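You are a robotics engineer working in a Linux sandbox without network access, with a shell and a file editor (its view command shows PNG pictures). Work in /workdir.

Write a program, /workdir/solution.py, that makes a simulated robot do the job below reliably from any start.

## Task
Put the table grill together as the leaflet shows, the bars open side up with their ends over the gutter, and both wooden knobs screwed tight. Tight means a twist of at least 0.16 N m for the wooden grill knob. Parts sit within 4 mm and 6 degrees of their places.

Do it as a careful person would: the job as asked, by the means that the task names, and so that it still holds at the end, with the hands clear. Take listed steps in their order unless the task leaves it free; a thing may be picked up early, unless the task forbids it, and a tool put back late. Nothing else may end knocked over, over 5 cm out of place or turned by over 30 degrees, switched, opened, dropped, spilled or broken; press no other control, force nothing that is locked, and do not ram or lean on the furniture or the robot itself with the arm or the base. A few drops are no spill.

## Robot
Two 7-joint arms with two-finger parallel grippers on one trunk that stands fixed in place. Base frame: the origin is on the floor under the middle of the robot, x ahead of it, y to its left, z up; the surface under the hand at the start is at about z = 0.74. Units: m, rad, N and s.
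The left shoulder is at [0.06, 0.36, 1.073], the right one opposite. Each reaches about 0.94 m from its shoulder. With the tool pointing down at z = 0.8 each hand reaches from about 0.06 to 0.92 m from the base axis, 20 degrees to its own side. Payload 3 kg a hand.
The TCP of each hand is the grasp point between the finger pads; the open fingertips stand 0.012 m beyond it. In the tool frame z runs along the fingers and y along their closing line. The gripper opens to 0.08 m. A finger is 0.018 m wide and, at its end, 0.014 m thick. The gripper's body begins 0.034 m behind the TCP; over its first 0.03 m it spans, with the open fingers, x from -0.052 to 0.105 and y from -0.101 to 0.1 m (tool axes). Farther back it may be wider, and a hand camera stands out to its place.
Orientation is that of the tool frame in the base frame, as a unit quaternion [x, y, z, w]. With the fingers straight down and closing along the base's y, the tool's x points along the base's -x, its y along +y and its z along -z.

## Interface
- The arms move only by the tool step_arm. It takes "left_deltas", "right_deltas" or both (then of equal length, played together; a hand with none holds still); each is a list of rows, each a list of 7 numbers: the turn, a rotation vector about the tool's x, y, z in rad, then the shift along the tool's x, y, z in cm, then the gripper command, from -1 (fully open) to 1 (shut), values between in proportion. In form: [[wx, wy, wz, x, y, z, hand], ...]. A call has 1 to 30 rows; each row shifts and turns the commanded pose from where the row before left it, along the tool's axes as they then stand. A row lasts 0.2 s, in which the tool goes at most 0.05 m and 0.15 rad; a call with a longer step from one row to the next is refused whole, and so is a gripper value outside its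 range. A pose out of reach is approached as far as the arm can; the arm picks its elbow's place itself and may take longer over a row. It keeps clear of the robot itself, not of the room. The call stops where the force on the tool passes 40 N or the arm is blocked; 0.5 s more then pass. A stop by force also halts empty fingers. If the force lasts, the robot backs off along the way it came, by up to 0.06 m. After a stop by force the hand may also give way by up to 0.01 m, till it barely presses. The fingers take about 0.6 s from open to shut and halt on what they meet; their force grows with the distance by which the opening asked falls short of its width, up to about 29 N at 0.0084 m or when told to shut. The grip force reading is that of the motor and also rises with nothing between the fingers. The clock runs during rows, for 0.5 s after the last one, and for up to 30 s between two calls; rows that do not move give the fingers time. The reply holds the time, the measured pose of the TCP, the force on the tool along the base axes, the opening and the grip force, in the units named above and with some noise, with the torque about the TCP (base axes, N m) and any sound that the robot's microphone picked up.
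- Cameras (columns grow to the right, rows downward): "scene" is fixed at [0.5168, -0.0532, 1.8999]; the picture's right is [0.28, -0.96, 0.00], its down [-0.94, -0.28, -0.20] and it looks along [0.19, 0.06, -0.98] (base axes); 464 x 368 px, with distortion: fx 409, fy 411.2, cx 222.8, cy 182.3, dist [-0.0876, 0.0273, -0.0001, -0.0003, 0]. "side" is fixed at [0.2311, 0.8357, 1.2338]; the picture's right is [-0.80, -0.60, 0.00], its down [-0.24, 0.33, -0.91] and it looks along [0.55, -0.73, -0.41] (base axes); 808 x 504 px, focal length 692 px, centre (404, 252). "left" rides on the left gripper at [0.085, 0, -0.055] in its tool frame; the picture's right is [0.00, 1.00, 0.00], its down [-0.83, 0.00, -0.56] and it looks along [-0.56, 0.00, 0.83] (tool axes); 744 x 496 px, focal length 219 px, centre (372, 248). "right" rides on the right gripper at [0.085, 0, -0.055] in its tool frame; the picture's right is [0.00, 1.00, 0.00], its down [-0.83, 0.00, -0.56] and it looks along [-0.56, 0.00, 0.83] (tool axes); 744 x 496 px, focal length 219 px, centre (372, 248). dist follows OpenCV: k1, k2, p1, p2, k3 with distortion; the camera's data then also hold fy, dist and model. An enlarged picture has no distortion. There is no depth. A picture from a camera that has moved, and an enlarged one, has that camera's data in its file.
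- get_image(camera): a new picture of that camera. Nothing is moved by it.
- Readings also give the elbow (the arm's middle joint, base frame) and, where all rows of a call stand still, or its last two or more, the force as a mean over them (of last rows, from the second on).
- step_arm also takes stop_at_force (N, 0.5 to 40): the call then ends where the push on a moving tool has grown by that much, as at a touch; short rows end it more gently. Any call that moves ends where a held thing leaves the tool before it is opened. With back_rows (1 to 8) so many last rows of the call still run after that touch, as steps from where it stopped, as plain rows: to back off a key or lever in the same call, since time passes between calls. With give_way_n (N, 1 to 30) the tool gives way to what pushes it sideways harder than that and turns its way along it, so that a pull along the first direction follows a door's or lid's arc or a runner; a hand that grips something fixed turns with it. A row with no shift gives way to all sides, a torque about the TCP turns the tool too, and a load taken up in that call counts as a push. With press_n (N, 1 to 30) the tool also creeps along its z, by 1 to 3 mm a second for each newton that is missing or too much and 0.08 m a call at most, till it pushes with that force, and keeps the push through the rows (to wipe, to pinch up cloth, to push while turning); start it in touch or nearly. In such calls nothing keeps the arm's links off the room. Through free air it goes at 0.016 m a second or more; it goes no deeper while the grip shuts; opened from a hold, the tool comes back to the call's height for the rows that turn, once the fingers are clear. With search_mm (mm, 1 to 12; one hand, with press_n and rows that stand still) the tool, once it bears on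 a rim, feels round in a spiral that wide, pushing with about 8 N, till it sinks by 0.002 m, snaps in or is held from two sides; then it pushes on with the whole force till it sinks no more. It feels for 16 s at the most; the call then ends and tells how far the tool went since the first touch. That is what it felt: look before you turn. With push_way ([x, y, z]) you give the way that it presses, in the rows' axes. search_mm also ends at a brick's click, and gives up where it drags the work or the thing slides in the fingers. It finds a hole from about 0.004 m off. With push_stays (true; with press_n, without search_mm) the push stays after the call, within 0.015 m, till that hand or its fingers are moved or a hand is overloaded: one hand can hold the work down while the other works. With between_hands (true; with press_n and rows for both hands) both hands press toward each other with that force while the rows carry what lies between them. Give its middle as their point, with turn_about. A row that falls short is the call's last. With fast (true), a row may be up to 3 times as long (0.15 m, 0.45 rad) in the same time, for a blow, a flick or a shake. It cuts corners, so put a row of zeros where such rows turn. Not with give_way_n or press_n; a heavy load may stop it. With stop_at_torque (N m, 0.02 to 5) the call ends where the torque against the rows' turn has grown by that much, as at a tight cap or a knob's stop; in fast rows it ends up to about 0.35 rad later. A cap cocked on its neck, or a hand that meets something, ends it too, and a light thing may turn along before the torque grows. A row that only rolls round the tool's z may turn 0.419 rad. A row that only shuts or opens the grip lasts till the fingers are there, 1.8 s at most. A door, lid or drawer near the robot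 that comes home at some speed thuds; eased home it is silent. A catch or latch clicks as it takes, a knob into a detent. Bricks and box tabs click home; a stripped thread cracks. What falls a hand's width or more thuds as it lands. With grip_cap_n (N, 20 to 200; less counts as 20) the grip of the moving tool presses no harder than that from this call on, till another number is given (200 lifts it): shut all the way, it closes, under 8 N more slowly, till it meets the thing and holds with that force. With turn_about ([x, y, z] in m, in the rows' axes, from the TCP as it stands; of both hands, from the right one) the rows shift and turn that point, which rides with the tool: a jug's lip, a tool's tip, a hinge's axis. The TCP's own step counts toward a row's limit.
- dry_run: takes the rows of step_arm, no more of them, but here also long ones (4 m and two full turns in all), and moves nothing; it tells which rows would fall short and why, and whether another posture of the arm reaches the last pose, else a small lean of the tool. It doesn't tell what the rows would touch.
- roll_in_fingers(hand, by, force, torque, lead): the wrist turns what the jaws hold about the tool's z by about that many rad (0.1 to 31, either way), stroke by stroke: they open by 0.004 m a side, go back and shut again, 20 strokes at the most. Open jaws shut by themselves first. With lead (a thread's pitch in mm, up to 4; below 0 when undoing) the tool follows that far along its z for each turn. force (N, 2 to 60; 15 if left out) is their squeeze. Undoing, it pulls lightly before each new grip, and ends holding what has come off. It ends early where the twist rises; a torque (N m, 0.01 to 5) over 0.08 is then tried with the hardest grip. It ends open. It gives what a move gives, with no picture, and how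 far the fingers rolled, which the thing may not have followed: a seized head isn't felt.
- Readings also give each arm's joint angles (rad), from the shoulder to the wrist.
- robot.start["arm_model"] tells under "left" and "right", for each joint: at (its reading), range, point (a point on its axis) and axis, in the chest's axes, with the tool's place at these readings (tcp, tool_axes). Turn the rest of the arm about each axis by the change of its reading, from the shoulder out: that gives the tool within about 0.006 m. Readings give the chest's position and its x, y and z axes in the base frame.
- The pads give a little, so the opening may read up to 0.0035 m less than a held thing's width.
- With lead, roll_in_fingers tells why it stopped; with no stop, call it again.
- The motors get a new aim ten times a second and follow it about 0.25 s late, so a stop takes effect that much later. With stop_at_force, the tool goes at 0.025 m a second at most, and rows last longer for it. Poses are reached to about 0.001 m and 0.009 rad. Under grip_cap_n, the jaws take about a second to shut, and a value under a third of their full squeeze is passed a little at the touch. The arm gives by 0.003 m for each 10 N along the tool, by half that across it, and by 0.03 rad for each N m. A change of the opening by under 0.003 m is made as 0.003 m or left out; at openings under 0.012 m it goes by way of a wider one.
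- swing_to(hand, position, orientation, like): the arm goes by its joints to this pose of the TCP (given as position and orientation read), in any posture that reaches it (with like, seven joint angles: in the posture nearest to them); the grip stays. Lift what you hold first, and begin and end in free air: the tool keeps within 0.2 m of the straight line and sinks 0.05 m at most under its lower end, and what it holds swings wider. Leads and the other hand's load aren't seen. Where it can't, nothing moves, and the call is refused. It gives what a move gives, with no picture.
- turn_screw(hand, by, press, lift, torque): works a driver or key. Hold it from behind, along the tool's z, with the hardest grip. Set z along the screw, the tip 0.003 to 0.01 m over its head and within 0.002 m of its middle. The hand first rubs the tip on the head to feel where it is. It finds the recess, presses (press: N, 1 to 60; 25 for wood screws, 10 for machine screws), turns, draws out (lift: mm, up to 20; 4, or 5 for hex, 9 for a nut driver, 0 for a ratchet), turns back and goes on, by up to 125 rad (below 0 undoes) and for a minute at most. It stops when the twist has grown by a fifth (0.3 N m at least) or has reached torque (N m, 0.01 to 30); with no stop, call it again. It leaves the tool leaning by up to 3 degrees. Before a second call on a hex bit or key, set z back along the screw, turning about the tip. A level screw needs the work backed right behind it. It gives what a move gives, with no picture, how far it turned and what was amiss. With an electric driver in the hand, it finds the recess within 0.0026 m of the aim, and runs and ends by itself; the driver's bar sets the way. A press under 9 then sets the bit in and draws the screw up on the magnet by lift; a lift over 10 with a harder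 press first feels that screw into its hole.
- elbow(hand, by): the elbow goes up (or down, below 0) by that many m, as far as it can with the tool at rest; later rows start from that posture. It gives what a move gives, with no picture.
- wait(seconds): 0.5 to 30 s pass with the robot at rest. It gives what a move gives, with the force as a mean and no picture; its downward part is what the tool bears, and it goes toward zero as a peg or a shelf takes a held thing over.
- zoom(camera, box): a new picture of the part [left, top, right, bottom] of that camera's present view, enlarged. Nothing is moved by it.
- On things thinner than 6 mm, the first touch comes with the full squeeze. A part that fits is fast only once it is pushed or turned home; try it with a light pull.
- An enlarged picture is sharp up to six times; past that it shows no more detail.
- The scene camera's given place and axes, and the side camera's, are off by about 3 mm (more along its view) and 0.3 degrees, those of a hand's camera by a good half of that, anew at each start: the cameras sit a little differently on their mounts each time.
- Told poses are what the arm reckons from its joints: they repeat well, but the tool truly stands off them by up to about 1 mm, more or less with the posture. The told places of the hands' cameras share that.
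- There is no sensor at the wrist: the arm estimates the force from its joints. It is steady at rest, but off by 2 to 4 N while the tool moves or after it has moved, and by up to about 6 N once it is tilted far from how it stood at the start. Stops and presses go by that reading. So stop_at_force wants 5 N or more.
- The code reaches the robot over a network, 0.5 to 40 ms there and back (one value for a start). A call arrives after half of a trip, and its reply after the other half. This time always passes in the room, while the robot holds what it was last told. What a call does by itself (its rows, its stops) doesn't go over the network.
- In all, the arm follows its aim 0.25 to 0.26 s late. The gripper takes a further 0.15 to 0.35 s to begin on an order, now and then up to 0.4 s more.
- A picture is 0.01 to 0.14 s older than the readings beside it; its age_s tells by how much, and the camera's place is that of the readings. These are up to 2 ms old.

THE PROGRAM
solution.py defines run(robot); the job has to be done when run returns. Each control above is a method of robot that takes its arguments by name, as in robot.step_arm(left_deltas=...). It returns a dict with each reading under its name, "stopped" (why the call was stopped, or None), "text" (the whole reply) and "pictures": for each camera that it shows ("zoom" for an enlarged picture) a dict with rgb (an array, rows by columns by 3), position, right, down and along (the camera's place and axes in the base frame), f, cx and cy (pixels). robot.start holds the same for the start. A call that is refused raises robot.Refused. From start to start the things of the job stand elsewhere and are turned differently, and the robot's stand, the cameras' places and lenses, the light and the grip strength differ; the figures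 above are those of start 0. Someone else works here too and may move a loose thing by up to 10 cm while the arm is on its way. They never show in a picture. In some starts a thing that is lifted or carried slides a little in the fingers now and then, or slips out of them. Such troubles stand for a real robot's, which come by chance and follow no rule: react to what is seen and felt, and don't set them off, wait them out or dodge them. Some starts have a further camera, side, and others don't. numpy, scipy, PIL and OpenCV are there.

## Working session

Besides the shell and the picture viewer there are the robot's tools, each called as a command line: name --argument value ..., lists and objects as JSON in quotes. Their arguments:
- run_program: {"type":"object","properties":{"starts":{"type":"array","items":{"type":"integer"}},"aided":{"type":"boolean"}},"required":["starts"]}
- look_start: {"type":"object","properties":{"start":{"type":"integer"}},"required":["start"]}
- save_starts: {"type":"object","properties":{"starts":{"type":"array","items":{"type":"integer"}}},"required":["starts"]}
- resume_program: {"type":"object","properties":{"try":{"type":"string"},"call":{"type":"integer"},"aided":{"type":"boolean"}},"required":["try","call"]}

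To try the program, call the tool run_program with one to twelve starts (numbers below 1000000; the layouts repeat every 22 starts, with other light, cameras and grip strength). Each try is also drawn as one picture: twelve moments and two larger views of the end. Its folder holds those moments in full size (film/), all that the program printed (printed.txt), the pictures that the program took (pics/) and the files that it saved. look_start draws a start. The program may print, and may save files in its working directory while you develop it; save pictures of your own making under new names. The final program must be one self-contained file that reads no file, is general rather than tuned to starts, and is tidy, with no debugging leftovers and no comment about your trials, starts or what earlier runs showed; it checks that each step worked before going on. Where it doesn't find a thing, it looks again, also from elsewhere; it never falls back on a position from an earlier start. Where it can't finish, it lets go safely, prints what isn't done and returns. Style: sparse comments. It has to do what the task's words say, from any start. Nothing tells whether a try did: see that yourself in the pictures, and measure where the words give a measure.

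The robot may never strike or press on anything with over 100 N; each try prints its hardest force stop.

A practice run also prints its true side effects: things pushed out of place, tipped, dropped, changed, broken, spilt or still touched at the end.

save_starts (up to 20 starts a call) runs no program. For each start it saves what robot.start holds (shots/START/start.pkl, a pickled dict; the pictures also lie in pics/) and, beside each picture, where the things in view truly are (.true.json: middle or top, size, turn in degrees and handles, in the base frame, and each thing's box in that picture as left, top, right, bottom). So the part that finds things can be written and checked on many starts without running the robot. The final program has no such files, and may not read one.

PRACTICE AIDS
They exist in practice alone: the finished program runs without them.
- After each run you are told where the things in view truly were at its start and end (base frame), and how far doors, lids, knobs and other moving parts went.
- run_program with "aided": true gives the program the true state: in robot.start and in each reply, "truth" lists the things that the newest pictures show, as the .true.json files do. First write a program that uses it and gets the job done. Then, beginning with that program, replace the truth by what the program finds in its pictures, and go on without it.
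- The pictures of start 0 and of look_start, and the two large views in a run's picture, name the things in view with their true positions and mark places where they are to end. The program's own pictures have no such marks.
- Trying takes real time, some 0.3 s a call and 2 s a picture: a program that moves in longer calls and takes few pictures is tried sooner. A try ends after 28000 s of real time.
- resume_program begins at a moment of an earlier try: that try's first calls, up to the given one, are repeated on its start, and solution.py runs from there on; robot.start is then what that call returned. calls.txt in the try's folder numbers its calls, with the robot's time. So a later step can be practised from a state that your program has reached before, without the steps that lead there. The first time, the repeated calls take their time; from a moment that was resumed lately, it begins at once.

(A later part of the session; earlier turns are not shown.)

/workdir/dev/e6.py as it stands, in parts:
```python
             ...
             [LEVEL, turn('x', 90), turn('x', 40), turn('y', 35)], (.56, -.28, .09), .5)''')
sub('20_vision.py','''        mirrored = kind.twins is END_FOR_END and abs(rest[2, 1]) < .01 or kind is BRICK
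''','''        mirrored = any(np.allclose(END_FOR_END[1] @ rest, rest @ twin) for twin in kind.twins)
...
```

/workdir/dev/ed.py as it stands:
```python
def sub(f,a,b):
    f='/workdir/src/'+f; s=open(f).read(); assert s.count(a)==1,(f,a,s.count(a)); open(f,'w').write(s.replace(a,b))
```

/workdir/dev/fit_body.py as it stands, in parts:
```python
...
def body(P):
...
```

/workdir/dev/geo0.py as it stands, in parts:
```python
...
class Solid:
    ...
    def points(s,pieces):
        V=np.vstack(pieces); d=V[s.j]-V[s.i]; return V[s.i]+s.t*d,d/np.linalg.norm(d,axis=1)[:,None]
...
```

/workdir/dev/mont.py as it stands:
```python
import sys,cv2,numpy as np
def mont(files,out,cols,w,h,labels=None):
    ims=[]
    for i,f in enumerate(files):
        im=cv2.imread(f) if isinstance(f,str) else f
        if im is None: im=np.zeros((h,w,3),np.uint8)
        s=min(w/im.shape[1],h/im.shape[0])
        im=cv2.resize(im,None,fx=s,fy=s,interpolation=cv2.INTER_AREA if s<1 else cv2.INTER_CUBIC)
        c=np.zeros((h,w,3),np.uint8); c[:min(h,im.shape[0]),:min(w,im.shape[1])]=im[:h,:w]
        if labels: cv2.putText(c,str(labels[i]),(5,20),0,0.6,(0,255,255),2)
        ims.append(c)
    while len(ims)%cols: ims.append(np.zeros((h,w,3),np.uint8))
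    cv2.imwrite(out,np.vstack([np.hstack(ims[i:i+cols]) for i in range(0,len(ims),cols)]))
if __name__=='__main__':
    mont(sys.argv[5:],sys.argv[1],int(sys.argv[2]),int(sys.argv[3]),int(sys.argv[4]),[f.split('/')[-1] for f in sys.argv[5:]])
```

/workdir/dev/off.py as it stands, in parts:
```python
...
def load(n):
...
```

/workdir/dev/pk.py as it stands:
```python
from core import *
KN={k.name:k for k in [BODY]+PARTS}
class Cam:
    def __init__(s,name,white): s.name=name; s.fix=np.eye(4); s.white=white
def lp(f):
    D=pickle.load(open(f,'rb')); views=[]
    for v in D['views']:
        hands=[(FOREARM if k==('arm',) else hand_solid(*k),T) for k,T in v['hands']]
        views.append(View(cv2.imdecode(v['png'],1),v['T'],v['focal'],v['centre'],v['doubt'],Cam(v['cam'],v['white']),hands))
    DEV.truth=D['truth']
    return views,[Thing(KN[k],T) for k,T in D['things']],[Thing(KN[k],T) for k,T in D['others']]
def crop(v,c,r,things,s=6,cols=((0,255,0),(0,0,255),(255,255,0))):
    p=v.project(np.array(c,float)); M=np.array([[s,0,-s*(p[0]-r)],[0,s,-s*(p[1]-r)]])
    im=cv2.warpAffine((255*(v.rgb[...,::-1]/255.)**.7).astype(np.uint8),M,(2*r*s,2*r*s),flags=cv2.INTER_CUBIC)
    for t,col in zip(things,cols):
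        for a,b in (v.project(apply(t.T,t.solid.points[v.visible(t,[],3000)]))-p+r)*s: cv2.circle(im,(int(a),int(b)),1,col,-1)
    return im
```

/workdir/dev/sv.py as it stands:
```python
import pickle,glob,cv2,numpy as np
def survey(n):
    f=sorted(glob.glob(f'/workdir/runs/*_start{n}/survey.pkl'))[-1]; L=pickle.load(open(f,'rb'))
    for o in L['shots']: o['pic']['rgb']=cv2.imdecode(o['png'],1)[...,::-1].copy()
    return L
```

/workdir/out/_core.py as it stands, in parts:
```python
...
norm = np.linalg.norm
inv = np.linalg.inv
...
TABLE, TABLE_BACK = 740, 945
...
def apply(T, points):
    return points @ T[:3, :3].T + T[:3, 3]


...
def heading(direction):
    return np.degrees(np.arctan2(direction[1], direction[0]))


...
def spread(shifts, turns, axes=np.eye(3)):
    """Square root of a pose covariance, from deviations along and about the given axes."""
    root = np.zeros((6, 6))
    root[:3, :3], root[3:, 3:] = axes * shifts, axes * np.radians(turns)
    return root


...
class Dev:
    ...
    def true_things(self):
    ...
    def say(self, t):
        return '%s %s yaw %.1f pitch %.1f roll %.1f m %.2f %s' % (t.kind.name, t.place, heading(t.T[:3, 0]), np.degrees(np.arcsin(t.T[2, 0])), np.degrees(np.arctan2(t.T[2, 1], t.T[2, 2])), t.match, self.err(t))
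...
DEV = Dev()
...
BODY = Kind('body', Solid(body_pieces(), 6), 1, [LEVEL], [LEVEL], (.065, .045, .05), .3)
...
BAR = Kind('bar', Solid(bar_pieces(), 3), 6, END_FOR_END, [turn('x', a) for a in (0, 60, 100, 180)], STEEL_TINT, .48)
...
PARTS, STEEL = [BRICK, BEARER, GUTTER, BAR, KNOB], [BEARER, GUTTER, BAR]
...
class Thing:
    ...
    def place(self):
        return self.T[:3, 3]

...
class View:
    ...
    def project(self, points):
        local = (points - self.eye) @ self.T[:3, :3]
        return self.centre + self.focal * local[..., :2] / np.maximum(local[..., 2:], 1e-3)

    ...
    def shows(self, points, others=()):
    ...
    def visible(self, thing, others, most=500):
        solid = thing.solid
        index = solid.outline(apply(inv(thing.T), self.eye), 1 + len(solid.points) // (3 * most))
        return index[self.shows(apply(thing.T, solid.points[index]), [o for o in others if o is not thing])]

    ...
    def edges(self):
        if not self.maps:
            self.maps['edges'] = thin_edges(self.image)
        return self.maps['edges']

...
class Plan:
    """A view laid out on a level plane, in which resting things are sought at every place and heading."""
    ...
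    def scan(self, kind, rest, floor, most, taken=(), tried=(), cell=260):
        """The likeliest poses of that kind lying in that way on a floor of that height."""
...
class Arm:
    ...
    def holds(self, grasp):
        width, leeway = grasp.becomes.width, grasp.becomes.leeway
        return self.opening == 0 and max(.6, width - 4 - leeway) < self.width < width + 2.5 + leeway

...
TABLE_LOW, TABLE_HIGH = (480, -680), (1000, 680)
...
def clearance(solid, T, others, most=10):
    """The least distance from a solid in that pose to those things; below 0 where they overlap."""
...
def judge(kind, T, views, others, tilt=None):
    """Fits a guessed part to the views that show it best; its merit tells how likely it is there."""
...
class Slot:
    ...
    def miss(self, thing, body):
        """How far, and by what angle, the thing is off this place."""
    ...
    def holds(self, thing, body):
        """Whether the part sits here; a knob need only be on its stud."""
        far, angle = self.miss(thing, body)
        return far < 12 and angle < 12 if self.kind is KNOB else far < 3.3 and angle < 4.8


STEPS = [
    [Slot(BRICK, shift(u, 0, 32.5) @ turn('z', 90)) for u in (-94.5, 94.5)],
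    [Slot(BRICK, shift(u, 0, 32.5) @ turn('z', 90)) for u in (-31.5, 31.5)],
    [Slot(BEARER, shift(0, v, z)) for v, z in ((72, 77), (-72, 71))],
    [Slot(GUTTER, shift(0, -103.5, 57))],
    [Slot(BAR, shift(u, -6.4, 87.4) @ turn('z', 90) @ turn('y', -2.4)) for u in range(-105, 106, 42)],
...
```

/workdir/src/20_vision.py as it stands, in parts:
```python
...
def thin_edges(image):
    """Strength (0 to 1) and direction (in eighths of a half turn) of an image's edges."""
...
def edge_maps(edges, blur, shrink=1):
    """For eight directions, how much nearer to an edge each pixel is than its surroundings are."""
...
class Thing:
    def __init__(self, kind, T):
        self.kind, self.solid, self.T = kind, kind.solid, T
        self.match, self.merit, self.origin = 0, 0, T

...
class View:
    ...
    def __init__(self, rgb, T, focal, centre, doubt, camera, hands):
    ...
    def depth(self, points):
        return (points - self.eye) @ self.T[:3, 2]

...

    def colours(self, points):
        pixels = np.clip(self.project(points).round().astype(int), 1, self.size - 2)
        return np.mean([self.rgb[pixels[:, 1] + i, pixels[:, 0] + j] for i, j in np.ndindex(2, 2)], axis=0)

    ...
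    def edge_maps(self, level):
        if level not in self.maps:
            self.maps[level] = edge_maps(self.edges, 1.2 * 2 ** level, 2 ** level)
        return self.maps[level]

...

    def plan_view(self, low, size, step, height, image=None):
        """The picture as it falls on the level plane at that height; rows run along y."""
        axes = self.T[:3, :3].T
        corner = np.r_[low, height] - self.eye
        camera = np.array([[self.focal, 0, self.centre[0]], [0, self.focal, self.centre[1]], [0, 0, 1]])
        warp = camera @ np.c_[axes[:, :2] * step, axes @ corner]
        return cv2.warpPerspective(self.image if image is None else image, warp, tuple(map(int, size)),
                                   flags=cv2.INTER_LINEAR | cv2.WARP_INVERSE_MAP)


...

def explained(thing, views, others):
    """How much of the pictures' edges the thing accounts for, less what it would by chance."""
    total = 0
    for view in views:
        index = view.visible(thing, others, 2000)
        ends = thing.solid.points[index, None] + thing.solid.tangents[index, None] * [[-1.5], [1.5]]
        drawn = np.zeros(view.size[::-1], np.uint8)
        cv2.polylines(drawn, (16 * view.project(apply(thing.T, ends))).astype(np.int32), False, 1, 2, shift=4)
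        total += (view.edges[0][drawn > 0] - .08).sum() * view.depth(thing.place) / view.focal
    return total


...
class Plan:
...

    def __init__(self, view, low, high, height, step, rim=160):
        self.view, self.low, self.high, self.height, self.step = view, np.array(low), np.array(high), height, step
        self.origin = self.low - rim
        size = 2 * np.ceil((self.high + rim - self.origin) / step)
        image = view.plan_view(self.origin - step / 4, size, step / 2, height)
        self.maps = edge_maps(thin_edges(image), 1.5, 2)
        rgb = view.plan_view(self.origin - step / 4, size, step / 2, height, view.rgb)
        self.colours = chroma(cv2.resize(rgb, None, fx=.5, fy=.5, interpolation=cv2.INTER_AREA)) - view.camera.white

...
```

View /workdir/out/a.jpg

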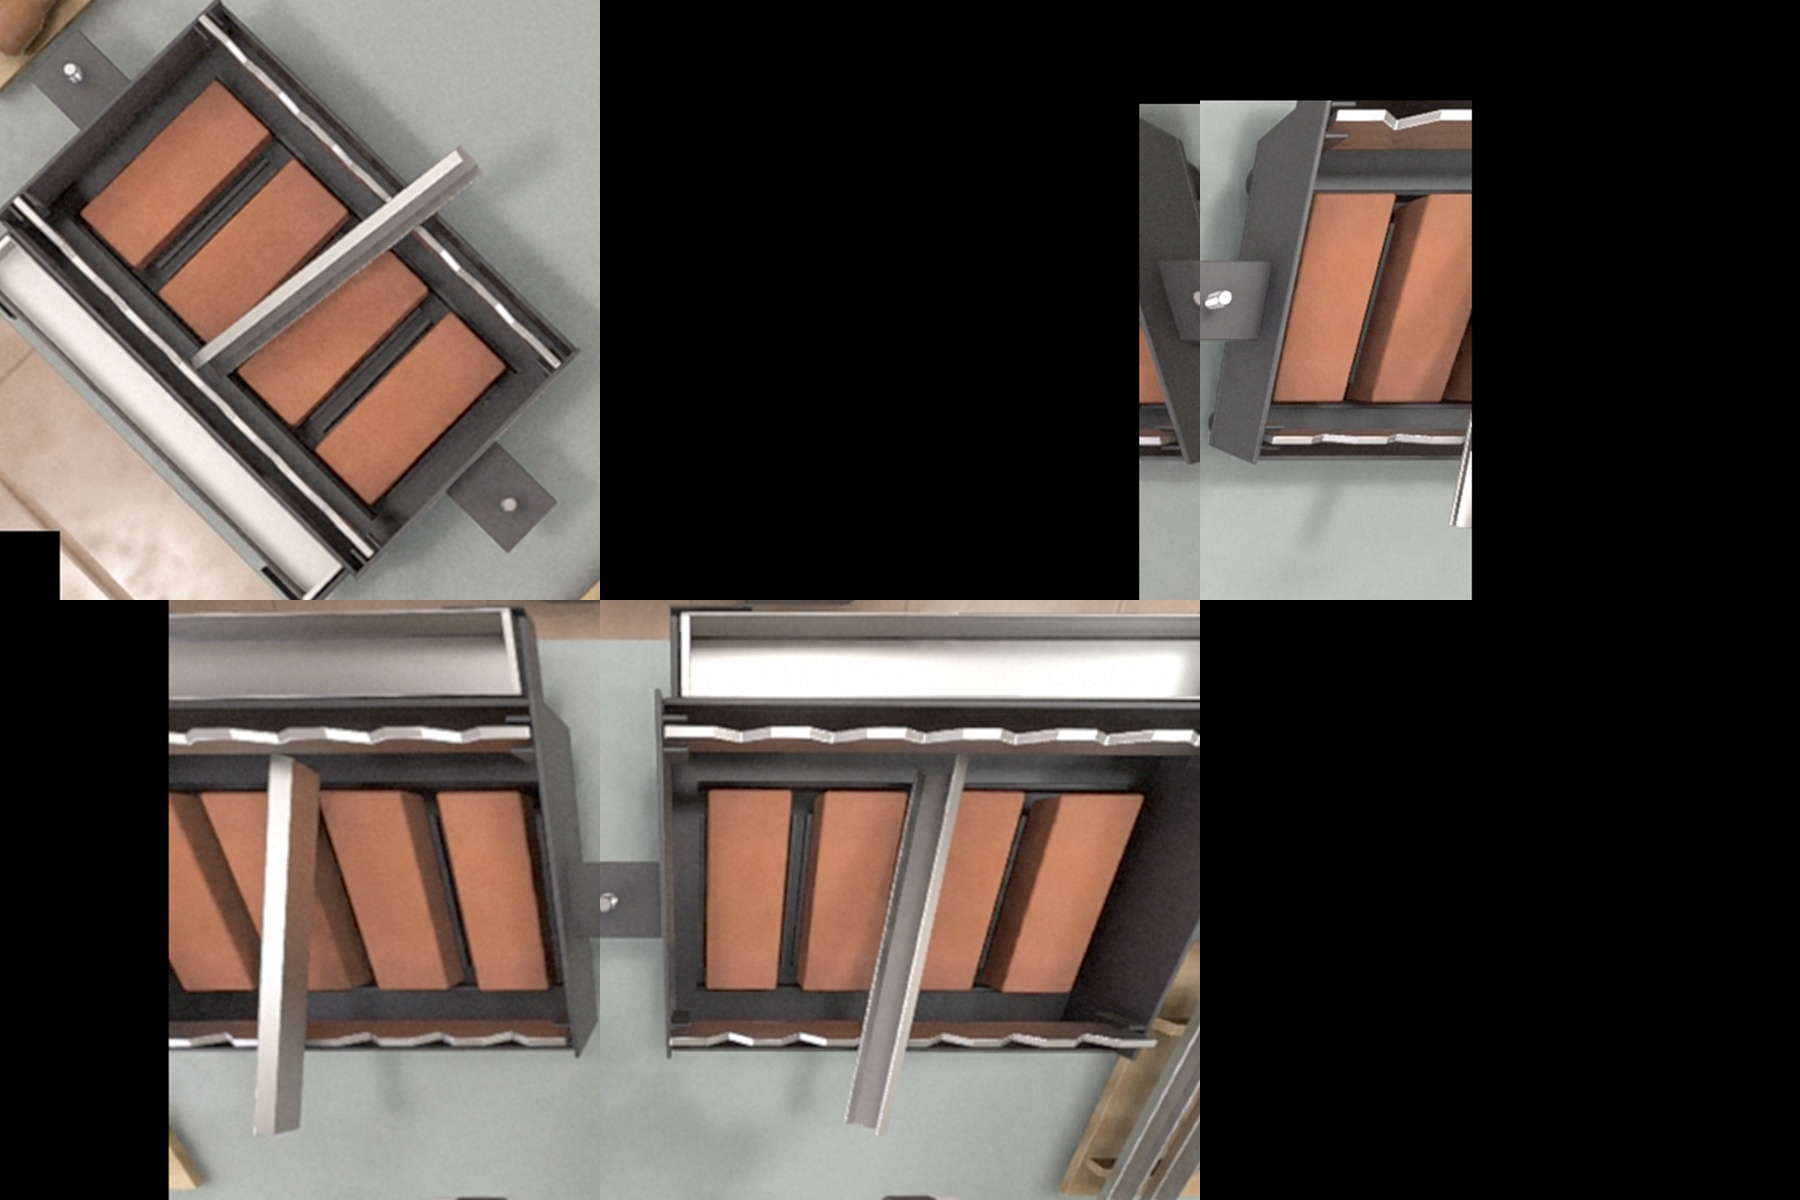

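```bash
cd /workdir/dev; cat build.py; cat core.py | head -20; cat > t_sl.py <<'E'
from pk import *
DEV.quiet=True
V,T,O=lp(sys.argv[1])
known=[T[0]]+[t for t in T[1:] if any(s.kind is t.kind and s.holds(t,T[0]) for step in STEPS for s in step)]
for v in V: v.doubt=spread(0,0)
sure=T
plan=Plan(V[0],TABLE_LOW,TABLE_HIGH,TABLE+32,2)
for height in (60,75):
  masked=[t for t in sure if t.kind is not BODY and t.top>TABLE+height+5]
  for rest in BAR.rests:
    for P in plan.scan(BAR,rest,TABLE+height,10,masked):
        if norm(P[:2,3]-(667,-60))<60:
            t0=time.time(); g=judge(BAR,P,V,sure,14)
            print(height,P[:3,3],'%.0f'%heading(P[:3,0]),'->',DEV.say(g),'%.2f'%g.merit,'%.1fs'%(time.time()-t0))
E
python3 t_sl.py ../runs/048_start174/d052_survey.pkl
```

```text
import glob,sys,re
def text(dev=True,upto='99'):
    s=''.join(open(f).read() for f in sorted(glob.glob('/workdir/src/[0-9]*.py')) if f.split('/')[-1][:2]<=upto and (dev or 'dev' not in f.split('/')[-1]))
    if not dev: s=''.join(l for l in s.splitlines(True) if not l.rstrip().endswith('# DEV'))
    return s
if __name__=='__main__':
    open('/workdir/solution.py','w').write(text('final' not in sys.argv))
import sys,os; os.environ['OPENBLAS_NUM_THREADS']='1'; sys.path.insert(0,'/workdir/dev')
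import build,time,pickle,glob,json
open('/workdir/out/_core.py','w').write(build.text())
exec(compile(build.text(),'/workdir/out/_core.py','exec'))
from mont import mont
from sv import survey
np.set_printoptions(precision=2,suppress=True,linewidth=200)
def draw(view,things,others=(),gamma=.65,r=14,crop=None):
    im=(255*(view.rgb[...,::-1]/255.)**gamma).astype(np.uint8).copy(); allp=[]
    for k,t in enumerate(things):
        idx=view.visible(t,list(others)+list(things),most=2000); uv=view.project(apply(t.T,t.solid.points[idx])); allp.append(uv)
        for a,b in uv: cv2.circle(im,(int(a*16),int(b*16)),r,[(0,255,0),(255,255,0),(0,255,255),(255,0,255)][k%4],-1,cv2.LINE_AA,4)
    if crop is not None and len(np.vstack(allp)):
        uv=np.vstack(allp); lo=np.maximum(uv.min(0)-crop,0).astype(int); hi=(uv.max(0)+crop).astype(int); im=im[lo[1]:hi[1],lo[0]:hi[0]]
    return im
60 [667.85 -61.79 808.65] 173 -> bar [667.02 -64.37 818.24] yaw 170.3 pitch -19.5 roll 10.5 m 0.28 err[ 0.02 -4.37 -1.76] 38 0.43 1.3s
60 [665.82 -63.8  809.92] 174 -> bar [666.02 -64.26 816.23] yaw 170.3 pitch -19.4 roll 64.6 m 0.22 err[-0.98 -4.26 -3.77] 38 0.35 0.5s
60 [665.56 -64.02 813.32] 173 -> bar [667.61 -65.31 822.21] yaw 170.2 pitch -19.4 roll 97.1 m 0.21 err[ 0.61 -5.31  2.21] 38 0.36 0.4s
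60 [665.92 -59.87 808.65] 173 -> bar [664.28 -61.11 822.06] yaw 170.2 pitch -19.3 roll -179.9 m 0.26 err[-2.72 -1.11  2.06] 38 0.41 0.4s
75 [665.16 -64.35 823.65] 173 -> bar [667.03 -64.43 818.18] yaw 170.3 pitch -19.4 roll 9.8 m 0.29 err[ 0.03 -4.43 -1.82] 38 0.44 0.5s
75 [665.06 -66.33 824.92] 173 -> bar [666.01 -64.27 816.22] yaw 170.2 pitch -19.4 roll 64.6 m 0.22 err[-0.99 -4.27 -3.78] 38 0.35 0.4s
75 [655.57 -58.74 824.92] -8 -> bar [667.01 -59.82 821.01] yaw -9.7 pitch 19.5 roll 62.0 m 0.51 err[0.01 0.18 1.01] 38 0.66 0.4s
75 [627.01 -58.98 828.32] 4 -> bar [626.07 -55.64 805.86] yaw 1.4 pitch -2.1 roll 76.8 m 0.19 err[-40.93   4.36 -14.14] 23 0.33 0.4s
75 [655.35 -64.65 828.32] 173 -> bar [665.04 -64.88 821.26] yaw 170.2 pitch -19.3 roll 97.2 m 0.28 err[-1.96 -4.88  1.26] 38 0.43 0.4s
```

```bash
cd /workdir; du -sh runs; ls runs | wc -l; find runs -name '*survey.pkl' | sed 's#/d[0-9]*_survey.pkl##' | sort | uniq -c | awk '{printf "%s:%s ",$2,$1}'; ls runs/047_start174; cat runs/047_start174/printed.txt
```

```text
25G	runs
173
runs/009_start0/survey.pkl:1 runs/009_start1/survey.pkl:1 runs/010_start11/survey.pkl:1 runs/010_start12/survey.pkl:1 runs/010_start14/survey.pkl:1 runs/010_start16/survey.pkl:1 runs/010_start17/survey.pkl:1 runs/010_start2/survey.pkl:1 runs/010_start20/survey.pkl:1 runs/010_start3/survey.pkl:1 runs/010_start4/survey.pkl:1 runs/010_start7/survey.pkl:1 runs/010_start8/survey.pkl:1 runs/010_start9/survey.pkl:1 runs/011_start0:1 runs/011_start12:1 runs/011_start14:1 runs/011_start7:1 runs/012_start0:1 runs/012_start8:1 runs/013_start0:1 runs/013_start13:1 runs/013_start15:1 runs/013_start6:1 runs/014_start0:6 runs/014_start13:5 runs/014_start15:6 runs/014_start6:6 runs/015_start0:6 runs/015_start13:6 runs/015_start18:1 runs/015_start21:1 runs/016_start0:4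 runs/016_start13:2 runs/016_start15:1 runs/016_start6:2 runs/017_start1:18 runs/017_start12:12 runs/017_start14:18 runs/017_start16:7 runs/017_start17:12 runs/017_start19:26 runs/017_start2:8 runs/017_start20:14 runs/017_start3:15 runs/017_start5:15 runs/017_start7:14 runs/017_start9:3 runs/018_start12:8 runs/018_start14:4 runs/018_start24:9 runs/018_start25:11 runs/018_start26:4 runs/018_start30:6 runs/018_start32:2 runs/018_start7:3 runs/020_start24:4 runs/021_start12:4 runs/022_start23:2 runs/022_start25:3 runs/022_start27:3 runs/022_start31:4 runs/022_start33:9 runs/022_start34:3 runs/022_start38:9 runs/022_start39:4 runs/022_start40:9 runs/022_start41:3 runs/022_start42:7 runs/022_start43:3 runs/024_start44:4 runs/024_start47:8 runs/024_start53:11 runs/024_start54:4 runs/024_start55:3 runs/024_start58:4 runs/024_start59:5 runs/024_start60:12 runs/024_start62:5 runs/024_start63:3 runs/024_start64:5 runs/024_start65:4 runs/025_start53:5 runs/025_start60:9 runs/025_start68:5 runs/025_start70:31 runs/025_start71:3 runs/025_start73:4 runs/025_start78:12 runs/025_start80:4 runs/025_start83:3 runs/025_start84:4 runs/025_start86:3 runs/025_start87:4 runs/029_start101:15 runs/029_start70:13 runs/029_start78:19 runs/029_start88:17 runs/030_start110:5 runs/030_start111:5 runs/030_start112:4 runs/030_start113:5 runs/030_start114:3 runs/030_start115:5 runs/030_start116:5 runs/030_start117:3 runs/030_start118:4 runs/030_start119:13 runs/030_start120:5 runs/034_start121:3 runs/034_start122:3 runs/034_start123:5 runs/034_start124:6 runs/034_start125:5 runs/034_start126:6 runs/034_start127:4 runs/034_start128:4 runs/034_start129:3 runs/034_start130:5 runs/034_start131:4 runs/035_start132:19 runs/035_start134:6 runs/035_start136:5 runs/035_start138:12 runs/035_start139:11 runs/035_start140:11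 runs/037_start157:1 runs/038_start157:12 runs/039_start139:11 runs/040_start157:5 runs/041_start139:9 runs/042_start157:1 runs/043_start139:1 runs/044_start139:2 runs/045_start139:6 runs/046_start139:8 runs/048_start174:1 calls.txt
film
film.png
pics
printed.txt
solution.py
Setback: stopped in row 19 (left hand): the held thing left the tool; the commanded pose is now the measured one
Setback: no bar can be taken
Setback: no bar can be taken
Setback: no bar is in sight
Setback: no bar is in sight
Setback: no bar is in sight
Setback: no bar is in sight
Setback: no bar can be taken
Setback: no bar is in sight
Setback: no bar can be taken
Setback: no bar is in sight
Not done: 1 x bar, 2 x knob
```

```bash
cd /workdir/dev; cat > t_ab.py <<'E'
from core import *
KN={k.name:k for k in [BODY]+PARTS}
for f in sorted(glob.glob('../runs/0[2-4]*/d*_survey.pkl')):
    try: D=pickle.load(open(f,'rb'))
    except Exception as e: continue
    things=[Thing(KN[k],T) for k,T in D['things']]; body=things[0]
    ab=lambda p: p.place[2]>TABLE+22 and (abs(apply(inv(body.T),p.place)[:2])<(150,123)).all()
    slot=lambda t,l=4: any(s.kind is t.kind and s.miss(t,body)[0]<l for step in STEPS for s in step)
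    est=[t for t in things[1:] if ab(t) and not slot(t) and t.kind in STEEL]
    tru=[]
    if D.get('truth'):
        DEV.truth=D['truth']; tru=[t for t in DEV.true_things() if t.kind in STEEL and ab(t) and not slot(t,6)]
    if est or tru: print(f[8:],'EST',[(t.kind.name,t.place.round()) for t in est],'TRUE',[(t.kind.name,t.place.round()) for t in tru] if D.get('truth') else '?',flush=True)
E
python3 t_ab.py
```

```text
021_start12/d029_survey.pkl EST [] TRUE [('gutter', array([557., -66., 804.]))]
021_start12/d057_survey.pkl EST [('gutter', array([557., -67., 803.]))] TRUE [('gutter', array([557., -66., 804.]))]
021_start12/d125_survey.pkl EST [] TRUE [('bar', array([673., -43., 829.])), ('bar', array([674., -85., 829.])), ('bar', array([ 675., -127.,  829.])), ('bar', array([ 678., -169.,  829.]))]
021_start12/d334_survey.pkl EST [] TRUE [('bar', array([672., -43., 829.])), ('bar', array([674., -85., 829.])), ('bar', array([ 675., -127.,  829.])), ('bar', array([ 677., -170.,  829.]))]
034_start124/d386_survey.pkl EST [('bar', array([693., -65., 829.]))] TRUE [('bar', array([692., -64., 829.]))]
035_start132/d1055_survey.pkl EST [] TRUE [('bar', array([650.,  84., 812.]))]
035_start132/d1121_survey.pkl EST [] TRUE [('bar', array([650.,  84., 812.]))]
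035_start132/d1272_survey.pkl EST [] TRUE [('bar', array([636.,  81., 792.]))]
035_start132/d1312_survey.pkl EST [] TRUE [('bar', array([636.,  81., 792.]))]
035_start132/d1354_survey.pkl EST [] TRUE [('bar', array([636.,  81., 792.]))]
035_start132/d1396_survey.pkl EST [] TRUE [('bar', array([636.,  81., 792.]))]
035_start132/d1438_survey.pkl EST [] TRUE [('bar', array([636.,  81., 792.]))]
035_start132/d1478_survey.pkl EST [] TRUE [('bar', array([636.,  81., 792.]))]
035_start132/d1520_survey.pkl EST [] TRUE [('bar', array([636.,  81., 792.]))]
035_start132/d1564_survey.pkl EST [] TRUE [('bar', array([636.,  81., 792.]))]
035_start132/d422_survey.pkl EST [] TRUE [('bar', array([672.,  87., 818.]))]
035_start132/d509_survey.pkl EST [] TRUE [('bar', array([668.,  81., 817.]))]
035_start132/d614_survey.pkl EST [('bar', array([636.,  89., 834.])), ('bar', array([ 609., -101.,  773.]))] TRUE [('bar', array([636.,  89., 832.])), ('bar', array([656.,  83., 816.]))]
035_start132/d770_survey.pkl EST [('bar', array([626.,  91., 780.]))] TRUE [('bar', array([654.,  83., 816.]))]
035_start132/d823_survey.pkl EST [('bar', array([632.,  52., 828.]))] TRUE [('bar', array([655.,  80., 816.]))]
035_start132/d958_survey.pkl EST [] TRUE [('bar', array([650.,  84., 814.]))]
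035_start136/d280_survey.pkl EST [('bar', array([ 520., -110.,  764.]))] TRUE []
035_start138/d388_survey.pkl EST [] TRUE [('bearer', array([539.,  96., 811.]))]
035_start138/d521_survey.pkl EST [] TRUE [('bearer', array([539.,  96., 811.]))]
035_start138/d612_survey.pkl EST [('bearer', array([541.,  96., 841.]))] TRUE [('bearer', array([539.,  96., 841.])), ('bearer', array([539.,  96., 811.]))]
035_start138/d752_survey.pkl EST [('bearer', array([508.,  96., 794.]))] TRUE [('bearer', array([508.,  95., 801.])), ('bearer', array([539.,  96., 811.]))]
035_start138/d803_survey.pkl EST [('bearer', array([509.,  96., 801.]))] TRUE [('bearer', array([508.,  95., 801.])), ('bearer', array([539.,  96., 811.]))]
035_start138/d858_survey.pkl EST [('bearer', array([509.,  96., 800.]))] TRUE [('bearer', array([508.,  95., 801.])), ('bearer', array([539.,  96., 811.]))]
035_start138/d913_survey.pkl EST [('bearer', array([509.,  96., 805.]))] TRUE [('bearer', array([508.,  95., 801.])), ('bearer', array([539.,  96., 811.]))]
035_start138/d958_survey.pkl EST [('bearer', array([509.,  96., 801.]))] TRUE [('bearer', array([508.,  95., 801.])), ('bearer', array([539.,  96., 811.]))]
048_start174/d052_survey.pkl EST [] TRUE [('bar', array([667., -60., 820.]))]
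```

```bash
cd /workdir/dev; cat > t_nov.py <<'E'
from pk import *
DEV.quiet=True
def traced(things, view, others, width=2):
    drawn = np.zeros(view.size[::-1], np.uint8)
    for thing in things:
        index = view.visible(thing, others, 2000)
        h = 3 if thing.kind is BODY else 1.5
        ends = thing.solid.points[index, None] + thing.solid.tangents[index, None] * [[-h], [h]]
        cv2.polylines(drawn, (16 * view.project(apply(thing.T, ends))).astype(np.int32), False, 1, width, shift=4)
    return drawn > 0
for f in sys.argv[1:]:
    V,T,O=lp(f); t0=time.time()
    known=[T[0]]+[t for t in T[1:] if any(s.kind is t.kind and s.holds(t,T[0]) for step in STEPS for s in step)]
    for v in V: v.doubt=spread(0,0)
    body=T[0]; tr=DEV.true_things()
    ab=lambda p: p.place[2]>TABLE+10 and (abs(apply(inv(body.T),p.place)[:2])<(150,123)).all()
    sure=[t for t in T if t in known or not ab(t)]
    ch=[traced(known,v,known,4) for v in V]
    plan=Plan(V[0],TABLE_LOW,TABLE_HIGH,TABLE+32,2); G=[]
    for height,tilt in ((30,5),(50,5),(78,5),(70,14)):
        masked=[t for t in sure if t.kind is not BODY and t.top>TABLE+height+5]
        for rest in BAR.rests:
            for P in plan.scan(BAR,rest,TABLE+height,10,masked):
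                if ab(Thing(BAR,P)):
                    g=judge(BAR,P,V,sure,tilt); G.append((g,height))
    print(f,'%.0fs'%(time.time()-t0),len(G),len(known))
    for g,h in sorted(G,key=lambda p:-p[0].merit)[:12]:
        m=[traced([g],v,sure) for v in V]
        nov=sum(v.edges[0][a&~c].sum() for v,a,c in zip(V,m,ch))/sum(v.edges[0][a].sum() for v,a in zip(V,m))
        vis=np.mean([v.shows(apply(g.T,g.solid.points[::10]),sure).mean() for v in V[:1]])
        print('  ',h,DEV.say(g),'merit %.2f nov %.2f vis %.2f clr %.1f'%(g.merit,nov,vis,clearance(g.solid,g.T,known)))
E
python3 t_nov.py ../runs/048_start174/d052_survey.pkl ../runs/035_start132/d{422,509}_survey.pkl > ../out/n1.txt & python3 t_nov.py ../runs/035_start132/d{614,770,1272}_survey.pkl > ../out/n2.txt; wait; cat ../out/n1.txt ../out/n2.txt
```

```text
../runs/048_start174/d052_survey.pkl 28s 58 8
   78 bar [667.01 -59.82 821.  ] yaw -9.7 pitch 19.5 roll 62.0 m 0.51 err[0.01 0.18 1.  ] 38 merit 0.66 nov 0.55 vis 1.00 clr 0.1
   70 bar [536.6  -80.38 787.13] yaw 92.0 pitch -4.9 roll 16.7 m 0.41 err[-130.4   -20.38  -32.87] 68 merit 0.56 nov 0.08 vis 0.40 clr -1.1
   70 bar [526.8  -88.73 792.16] yaw -89.9 pitch -0.7 roll 65.8 m 0.38 err[-140.2   -28.73  -27.84] 66 merit 0.53 nov 0.24 vis 0.69 clr -1.1
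   78 bar [663.8  -66.18 828.25] yaw 172.1 pitch -6.9 roll 101.7 m 0.37 err[-3.2  -6.18  8.25] 33 merit 0.51 nov 0.48 vis 0.99 clr -2.0
   70 bar [535.62 -88.86 796.29] yaw 90.3 pitch 0.2 roll 146.7 m 0.34 err[-131.38  -28.86  -23.71] 66 merit 0.49 nov 0.18 vis 0.81 clr -1.3
   78 bar [540.62 -83.61 822.8 ] yaw 90.3 pitch 0.1 roll 174.6 m 0.34 err[-126.38  -23.61    2.8 ] 66 merit 0.49 nov 0.02 vis 1.00 clr 4.5
   70 bar [522.08 -79.68 798.51] yaw 90.1 pitch 0.8 roll -111.0 m 0.38 err[-144.92  -19.68  -21.49] 66 merit 0.48 nov 0.53 vis 0.87 clr -2.0
   78 bar [544.37 -84.02 824.91] yaw -89.6 pitch 0.3 roll 99.8 m 0.31 err[-122.63  -24.02    4.91] 66 merit 0.46 nov 0.15 vis 1.00 clr 3.6
   70 bar [520.97 -88.69 795.84] yaw 90.3 pitch -0.2 roll 99.9 m 0.34 err[-146.03  -28.69  -24.16] 66 merit 0.44 nov 0.25 vis 0.74 clr -2.0
   78 bar [541.06 -83.4  801.02] yaw 90.1 pitch 0.7 roll 3.7 m 0.29 err[-125.94  -23.4   -18.98] 66 merit 0.44 nov 0.14 vis 0.74 clr -1.1
   70 bar [667.01 -64.37 818.23] yaw 170.3 pitch -19.5 roll 10.4 m 0.29 err[ 0.01 -4.37 -1.77] 38 merit 0.44 nov 0.55 vis 1.00 clr 0.3
   70 bar [529.28 -83.75 797.3 ] yaw 90.2 pitch 0.3 roll 61.2 m 0.27 err[-137.72  -23.75  -22.7 ] 66 merit 0.42 nov 0.17 vis 0.84 clr -1.2
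../runs/035_start132/d422_survey.pkl 39s 98 10
   50 bar [673.08  87.27 817.36] yaw 52.3 pitch 14.7 roll -16.6 m 0.51 err[ 1.08  0.27 -0.64] 16 merit 0.66 nov 0.62 vis 1.00 clr -0.3
   70 bar [673.05  87.23 817.5 ] yaw 52.2 pitch 14.8 roll -16.6 m 0.50 err[ 1.05  0.23 -0.5 ] 16 merit 0.65 nov 0.62 vis 1.00 clr -0.1
   78 bar [672.96  87.24 817.71] yaw 52.3 pitch 14.9 roll -16.1 m 0.50 err[ 0.96  0.24 -0.29] 16 merit 0.65 nov 0.62 vis 1.00 clr 0.1
   50 bar [569.42  77.21 770.81] yaw 89.6 pitch 1.1 roll 178.4 m 0.48 err[-102.58   -9.79  -47.19] 43 merit 0.61 nov 0.02 vis 0.47 clr -1.0
   30 bar [569.07  77.23 768.65] yaw 89.8 pitch 0.1 roll 178.4 m 0.48 err[-102.93   -9.77  -49.35] 43 merit 0.61 nov 0.02 vis 0.50 clr -0.7
   50 bar [565.24  76.6  807.64] yaw 90.0 pitch -0.4 roll 99.6 m 0.49 err[-106.76  -10.4   -10.36] 43 merit 0.55 nov 0.03 vis 0.52 clr -2.0
   70 bar [668.89  88.   825.42] yaw 52.1 pitch 14.4 roll 158.2 m 0.40 err[-3.11  1.    7.42] 15 merit 0.55 nov 0.62 vis 1.00 clr 1.3
   78 bar [668.98  88.01 825.2 ] yaw 52.1 pitch 14.2 roll 159.0 m 0.39 err[-3.02  1.01  7.2 ] 15 merit 0.54 nov 0.62 vis 1.00 clr 1.1
   30 bar [608.52 -97.34 765.78] yaw -0.3 pitch -0.9 roll -168.7 m 0.45 err[-27.48 -24.34 -62.22] 1 merit 0.54 nov 0.34 vis 0.35 clr -1.7
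   70 bar [674.49  86.01 818.63] yaw -127.5 pitch -13.9 roll 61.2 m 0.38 err[ 2.49 -0.99  0.63] 15 merit 0.53 nov 0.60 vis 0.99 clr -2.0
   78 bar [674.5   86.05 818.6 ] yaw -127.4 pitch -13.7 roll 60.9 m 0.38 err[ 2.5  -0.95  0.6 ] 15 merit 0.53 nov 0.60 vis 0.99 clr -1.9
   70 bar [668.5   90.36 819.21] yaw 52.0 pitch 15.0 roll 109.5 m 0.38 err[-3.5   3.36  1.21] 16 merit 0.53 nov 0.60 vis 0.99 clr -2.7
../runs/035_start132/d509_survey.pkl 38s 94 11
   50 bar [574.05  77.64 790.56] yaw 89.6 pitch 0.6 roll 169.6 m 0.53 err[-93.95  -3.36 -26.44] 43 merit 0.63 nov 0.03 vis 0.65 clr -0.9
   70 bar [621.55 -96.94 792.72] yaw 179.9 pitch 0.4 roll 86.3 m 0.50 err[-14.45 -23.94 -35.28] 0 merit 0.56 nov 0.10 vis 0.65 clr -2.7
   50 bar [617.38 -97.42 788.5 ] yaw -180.0 pitch -0.7 roll 87.1 m 0.49 err[-18.62 -24.42 -39.5 ] 1 merit 0.54 nov 0.14 vis 0.71 clr -1.5
   78 bar [664.15  81.66 827.91] yaw 51.3 pitch 10.7 roll 161.1 m 0.36 err[-3.85  0.66 10.91] 12 merit 0.51 nov 0.59 vis 0.87 clr -0.7
   50 bar [574.48  78.04 804.36] yaw 90.0 pitch -0.4 roll 21.0 m 0.40 err[-61.52  67.04 -23.64] 90 merit 0.51 nov 0.06 vis 0.65 clr -1.8
   70 bar [567.18  11.3  817.65] yaw 90.5 pitch -6.0 roll -175.6 m 0.36 err[-68.82   0.3  -10.35] 89 merit 0.48 nov 0.15 vis 0.71 clr -1.7
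   78 bar [608.58 -73.73 835.36] yaw 0.0 pitch 1.9 roll -172.8 m 0.33 err[-27.42  -0.73   7.36] 2 merit 0.48 nov 0.18 vis 0.70 clr -0.7
   50 bar [618.09 160.56 789.22] yaw 0.5 pitch 1.1 roll -176.6 m 0.35 err[-49.91  79.56 -27.78] 47 merit 0.46 nov 0.13 vis 0.63 clr -2.0
   70 bar [618.68 157.4  785.82] yaw 179.8 pitch -0.1 roll 106.1 m 0.35 err[-49.32  76.4  -31.18] 47 merit 0.46 nov 0.16 vis 0.81 clr -2.2
   70 bar [618.27 159.52 793.32] yaw -0.2 pitch 0.3 roll 80.8 m 0.36 err[-49.73  78.52 -23.68] 47 merit 0.46 nov 0.20 vis 0.72 clr -2.4
   70 bar [623.28 -86.43 794.2 ] yaw -0.1 pitch 4.9 roll -158.4 m 0.42 err[-12.72 -13.43 -33.8 ] 5 merit 0.46 nov 0.24 vis 0.43 clr -2.0
   50 bar [618.26 159.5  793.52] yaw -0.2 pitch 0.1 roll 81.1 m 0.36 err[-49.74  78.5  -23.48] 47 merit 0.46 nov 0.19 vis 0.72 clr -2.4
../runs/035_start132/d614_survey.pkl 42s 111 12
   78 bar [636.25  88.82 832.53] yaw 174.9 pitch -5.3 roll -0.8 m 0.50 err[ 0.25 -0.18  0.53] 5 merit 0.65 nov 0.55 vis 0.99 clr -0.4
   78 bar [636.37  10.34 827.4 ] yaw -0.1 pitch 2.4 roll -0.7 m 0.50 err[ 0.37 -0.66 -0.6 ] 2 merit 0.65 nov 0.00 vis 0.57 clr -0.6
   70 bar [635.8   89.01 833.31] yaw 174.9 pitch -5.2 roll 0.1 m 0.47 err[-0.2   0.01  1.31] 5 merit 0.62 nov 0.54 vis 1.00 clr 0.1
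   78 bar [636.05  85.38 826.54] yaw 174.0 pitch -1.5 roll 112.9 m 0.45 err[ 0.05 -3.62 -5.46] 2 merit 0.60 nov 0.54 vis 1.00 clr -1.7
   70 bar [608.52 -97.71 792.42] yaw -0.3 pitch -1.7 roll 118.4 m 0.50 err[-27.48 -24.71 -35.58] 2 merit 0.57 nov 0.07 vis 0.80 clr -2.0
   70 bar [635.    85.35 828.26] yaw 175.0 pitch -5.7 roll 117.2 m 0.39 err[-1.   -3.65 -3.74] 6 merit 0.54 nov 0.54 vis 1.00 clr -1.9
   70 bar [540.2   70.86 791.48] yaw 89.6 pitch 0.9 roll 10.1 m 0.39 err[-94.8   17.86 -36.52] 90 merit 0.54 nov 0.11 vis 0.64 clr -1.7
   50 bar [618.38 159.42 785.57] yaw -0.8 pitch -1.0 roll 88.7 m 0.39 err[-17.62  70.42 -46.43] 4 merit 0.48 nov 0.12 vis 0.74 clr -1.4
   30 bar [ 608.63 -104.27  770.68] yaw -0.9 pitch -0.3 roll -167.9 m 0.40 err[-27.37 -31.27 -57.32] 1 merit 0.48 nov 0.17 vis 0.51 clr -1.6
   78 bar [636.77  94.38 826.12] yaw -5.1 pitch 4.9 roll 98.8 m 0.33 err[ 0.77  5.38 -5.88] 5 merit 0.48 nov 0.43 vis 0.99 clr -1.3
   78 bar [616.82 -92.72 828.13] yaw 180.0 pitch 1.6 roll 87.6 m 0.38 err[-19.18 -19.72   0.13] 2 merit 0.47 nov 0.14 vis 0.86 clr -1.9
   30 bar [ 608.66 -101.25  772.86] yaw -0.4 pitch 1.9 roll 70.0 m 0.37 err[-27.34 -28.25 -55.14] 2 merit 0.47 nov 0.22 vis 0.73 clr -1.5
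../runs/035_start132/d770_survey.pkl 34s 81 12
   70 bar [635.16  52.13 827.89] yaw 0.1 pitch 2.3 roll -1.9 m 0.52 err[ 0.16 -0.87 -0.11] 2 merit 0.67 nov 0.01 vis 0.52 clr -0.9
   78 bar [635.13  52.12 827.95] yaw 0.1 pitch 2.4 roll -2.0 m 0.52 err[ 0.13 -0.88 -0.05] 2 merit 0.67 nov 0.01 vis 0.52 clr -1.0
   50 bar [621.63 -92.95 789.81] yaw 179.5 pitch 0.0 roll -162.4 m 0.49 err[-14.37 -19.95 -38.19] 0 merit 0.57 nov 0.05 vis 0.49 clr -1.8
   70 bar [622.63 151.93 778.15] yaw 180.0 pitch 0.9 roll 159.0 m 0.42 err[-31.37  68.93 -37.85] 42 merit 0.54 nov 0.35 vis 0.54 clr -5.5
   70 bar [618.49 160.77 783.47] yaw 0.3 pitch 3.0 roll 171.1 m 0.41 err[-35.51  77.77 -32.53] 42 merit 0.53 nov 0.30 vis 0.58 clr -1.5
   30 bar [ 608.49 -103.55  782.35] yaw 179.5 pitch 2.4 roll 165.0 m 0.43 err[-27.51 -30.55 -45.65] 2 merit 0.50 nov 0.19 vis 0.51 clr -1.7
   78 bar [616.77 -84.09 829.86] yaw 0.1 pitch 3.6 roll -165.0 m 0.34 err[-19.23 -11.09   1.86] 4 merit 0.49 nov 0.25 vis 0.96 clr -1.4
   30 bar [622.75 150.01 774.55] yaw -0.3 pitch -0.1 roll 92.0 m 0.40 err[-31.25  67.01 -41.45] 42 merit 0.47 nov 0.19 vis 0.68 clr -4.6
   70 bar [539.4  -3.1 789.7] yaw 90.5 pitch -2.3 roll 13.1 m 0.32 err[-96.6 -14.1 -38.3] 90 merit 0.47 nov 0.13 vis 0.51 clr -2.0
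   78 bar [616.9  -98.14 813.33] yaw -0.1 pitch -1.3 roll 102.6 m 0.40 err[-19.1  -25.14 -14.67] 1 merit 0.46 nov 0.14 vis 0.91 clr -2.6
   50 bar [618.61 161.36 791.07] yaw 0.6 pitch 1.4 roll 96.3 m 0.35 err[-35.39  78.36 -24.93] 41 merit 0.45 nov 0.21 vis 0.73 clr -2.7
   30 bar [ 608.76 -100.94  772.82] yaw -0.3 pitch 1.8 roll 110.9 m 0.37 err[-27.24 -27.94 -55.18] 2 merit 0.45 nov 0.13 vis 0.65 clr -2.0
../runs/035_start132/d1272_survey.pkl 36s 85 13
   70 bar [623.37  33.49 799.72] yaw -0.1 pitch 1.9 roll 130.8 m 0.52 err[-10.63 -19.51 -28.28] 2 merit 0.62 nov 0.02 vis 0.79 clr -2.0
   70 bar [623.59   8.88 804.36] yaw 0.2 pitch 2.6 roll -166.9 m 0.58 err[-12.41  -2.12 -23.64] 3 merit 0.61 nov 0.02 vis 0.20 clr -1.7
   70 bar [538.51  66.09 813.43] yaw 90.4 pitch -2.3 roll 170.9 m 0.37 err[-95.49  13.09 -14.57] 90 merit 0.52 nov 0.00 vis 0.82 clr -1.3
   30 bar [ 608.44 -100.49  776.85] yaw -0.1 pitch -0.5 roll 113.8 m 0.45 err[-27.56 -27.49 -51.15] 0 merit 0.52 nov 0.13 vis 0.69 clr -0.6
   70 bar [636.83 -78.16 829.84] yaw 180.0 pitch -1.7 roll 115.3 m 0.38 err[ 0.83 -5.16  1.84] 2 merit 0.51 nov 0.05 vis 0.54 clr -1.9
   78 bar [608.4  -74.03 835.09] yaw -179.6 pitch -2.0 roll 172.9 m 0.33 err[-27.6   -1.03   7.09] 2 merit 0.48 nov 0.21 vis 0.71 clr -0.8
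   50 bar [608.33 -82.29 808.78] yaw -0.0 pitch -1.1 roll 52.2 m 0.40 err[-27.67  -9.29 -19.22] 1 merit 0.47 nov 0.23 vis 0.48 clr -0.9
   50 bar [619.02 159.12 777.46] yaw -0.7 pitch -3.9 roll 93.4 m 0.33 err[-16.98  78.12 -14.54] 49 merit 0.47 nov 0.11 vis 0.71 clr -2.0
   78 bar [608.72 -94.79 836.54] yaw -0.1 pitch -0.4 roll 105.8 m 0.40 err[-27.28 -21.79   8.54] 0 merit 0.47 nov 0.14 vis 1.00 clr -1.4
   50 bar [ 608.39 -103.35  784.75] yaw 179.7 pitch 0.7 roll 166.7 m 0.39 err[-27.61 -30.35 -43.25] 1 merit 0.46 nov 0.17 vis 0.54 clr -2.3
   70 bar [536.07  -2.32 812.06] yaw 90.3 pitch -1.7 roll 56.3 m 0.31 err[-99.93 -13.32 -15.94] 90 merit 0.46 nov 0.09 vis 0.79 clr -1.3
   78 bar [608.59 -77.69 832.39] yaw -179.6 pitch -2.7 roll 95.6 m 0.31 err[-27.41  -4.69   4.39] 3 merit 0.45 nov 0.30 vis 0.63 clr -1.0
```

```bash
cd /workdir/dev; cat ed.py; python3 - <<'E'
from ed import sub
sub('20_vision.py','''def explained(thing, views, others):
    """How much of the pictures' edges the thing accounts for, less what it would by chance."""
    total = 0
    for view in views:
        index = view.visible(thing, others, 2000)
        ends = thing.solid.points[index, None] + thing.solid.tangents[index, None] * [[-1.5], [1.5]]
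        drawn = np.zeros(view.size[::-1], np.uint8)
        cv2.polylines(drawn, (16 * view.project(apply(thing.T, ends))).astype(np.int32), False, 1, 2, shift=4)
        total += (view.edges[0][drawn > 0] - .08).sum() * view.depth(thing.place) / view.focal
    return total
''','''def explained(thing, views, others):
    """How much of the pictures' edges the thing accounts for, less what it would by chance."""
    return sum((view.edges[0][view.traced([thing], others) > 0] - .08).sum() * view.depth(thing.place) / view.focal
               for view in views)
''')
sub('20_vision.py','''    def colours(self, points):
''','''    def traced(self, things, others, width=2):
        """A mask of those things' visible edges."""
        drawn = np.zeros(self.size[::-1], np.uint8)
        for thing in things:
            index, reach = self.visible(thing, others, 2000), 3 if thing.kind is BODY else 1.5
            ends = thing.solid.points[index, None] + thing.solid.tangents[index, None] * [[-reach], [reach]]
            cv2.polylines(drawn, (16 * self.project(apply(thing.T, ends))).astype(np.int32), False, 1, width, shift=4)
        return drawn

    def colours(self, points):
''')
sub('20_vision.py','''    def __init__(self, view, low, high, height, step, rim=160):
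''','''    def __init__(self, view, low, high, height, step, rim=160, known=()):
''')
sub('20_vision.py','''        image = view.plan_view(self.origin - step / 4, size, step / 2, height)
        self.maps = edge_maps(thin_edges(image), 1.5, 2)
        rgb = view.plan_view(self.origin - step / 4, size, step / 2, height, view.rgb)
''','''        image, rgb, charted = (view.plan_view(self.origin - step / 4, size, step / 2, height, layer)
                               for layer in (view.image, view.rgb, view.traced(known, known, 3)))
        strength, direction = thin_edges(image)
        self.maps = edge_maps((strength * (charted == 0), direction), 1.5, 2)
''')
sub('20_vision.py','''    def plan_view(self, low, size, step, height, image=None):
        """The picture as it falls on the level plane at that height; rows run along y."""''','''    def plan_view(self, low, size, step, height, image):
        """That picture from this view, as it falls on the level plane at that height; rows run along y."""''')
sub('20_vision.py','''        return cv2.warpPerspective(self.image if image is None else image, warp, tuple(map(int, size)),
                                   flags=cv2.INTER_LINEAR | cv2.WARP_INVERSE_MAP)''','''        return cv2.warpPerspective(image, warp, tuple(map(int, size)), flags=cv2.INTER_LINEAR | cv2.WARP_INVERSE_MAP)''')
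E
grep -n "plan_view" ../src/*.py
cat > t_loo.py <<'E'
from pk import *
DEV.quiet=True
for f in sys.argv[1:]:
    V,T,O=lp(f)
    known=[T[0]]+[t for t in T[1:] if any(s.kind is t.kind and s.holds(t,T[0]) for step in STEPS for s in step)]
    out=[]
    for g in known[1:]:
        if g.kind in STEEL:
            rest=[k for k in known if k is not g]
            ch=[v.traced(rest,rest,4) for v in V]; m=[v.traced([g],rest)>0 for v in V]
            nov=sum(v.edges[0][a&(c==0)].sum() for v,a,c in zip(V,m,ch))/sum(v.edges[0][a].sum() for v,a in zip(V,m))
            out.append('%s %.2f'%(g.kind.name[:3],nov))
    print(f[8:],*out,flush=True)
E
python3 t_loo.py ../runs/048_start174/d052_survey.pkl ../runs/035_start132/d422_survey.pkl $(for d in ../runs/034_start12[1-8]; do ls -t $d/d*_survey.pkl | head -1; done)
```

```text
def sub(f,a,b):
    f='/workdir/src/'+f; s=open(f).read(); assert s.count(a)==1,(f,a,s.count(a)); open(f,'w').write(s.replace(a,b))
../src/20_vision.py:173:    def plan_view(self, low, size, step, height, image):
../src/20_vision.py:315:        image, rgb, charted = (view.plan_view(self.origin - step / 4, size, step / 2, height, layer)
../src/40_bench.py:121:    plan = cv2.GaussianBlur(views[0].plan_view(TABLE_LOW, size, 4, TABLE + 45, shares[0]), (0, 0), 3)
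../src/40_bench.py:238:        rgb = scene.plan_view(TABLE_LOW, size, self.STEP, TABLE, cv2.blur(scene.rgb, (3, 3)))
048_start174/d052_survey.pkl bea 0.56 bea 0.80 gut 0.60
035_start132/d422_survey.pkl bea 0.47 bea 0.73 gut 0.60 bar 0.63 bar 0.60
034_start121/d548_survey.pkl bea 0.42 bea 0.28 gut 0.61 bar 0.68 bar 0.63 bar 0.53 bar 0.67 bar 0.63 bar 0.61
034_start122/d598_survey.pkl bea 0.37 bea 0.28 gut 0.58 bar 0.65 bar 0.58 bar 0.52 bar 0.61 bar 0.57 bar 0.69
034_start123/d626_survey.pkl bea 0.35 bea 0.39 gut 0.63 bar 0.65 bar 0.62 bar 0.59 bar 0.64 bar 0.59 bar 0.63
034_start124/d727_survey.pkl bea 0.26 bea 0.51 gut 0.71 bar 0.65 bar 0.65 bar 0.54 bar 0.56 bar 0.61 bar 0.69
034_start125/d643_survey.pkl bea 0.40 bea 0.35 gut 0.55 bar 0.69 bar 0.58 bar 0.64 bar 0.53 bar 0.58 bar 0.67
034_start126/d665_survey.pkl bea 0.32 bea 0.41 gut 0.57 bar 0.65 bar 0.60 bar 0.55 bar 0.65 bar 0.62 bar 0.58
034_start127/d600_survey.pkl bea 0.27 bea 0.39 gut 0.66 bar 0.69 bar 0.60 bar 0.53 bar 0.62 bar 0.59 bar 0.67
034_start128/d590_survey.pkl bea 0.36 bea 0.39 gut 0.66 bar 0.62 bar 0.63 bar 0.59 bar 0.59 bar 0.60 bar 0.68
```

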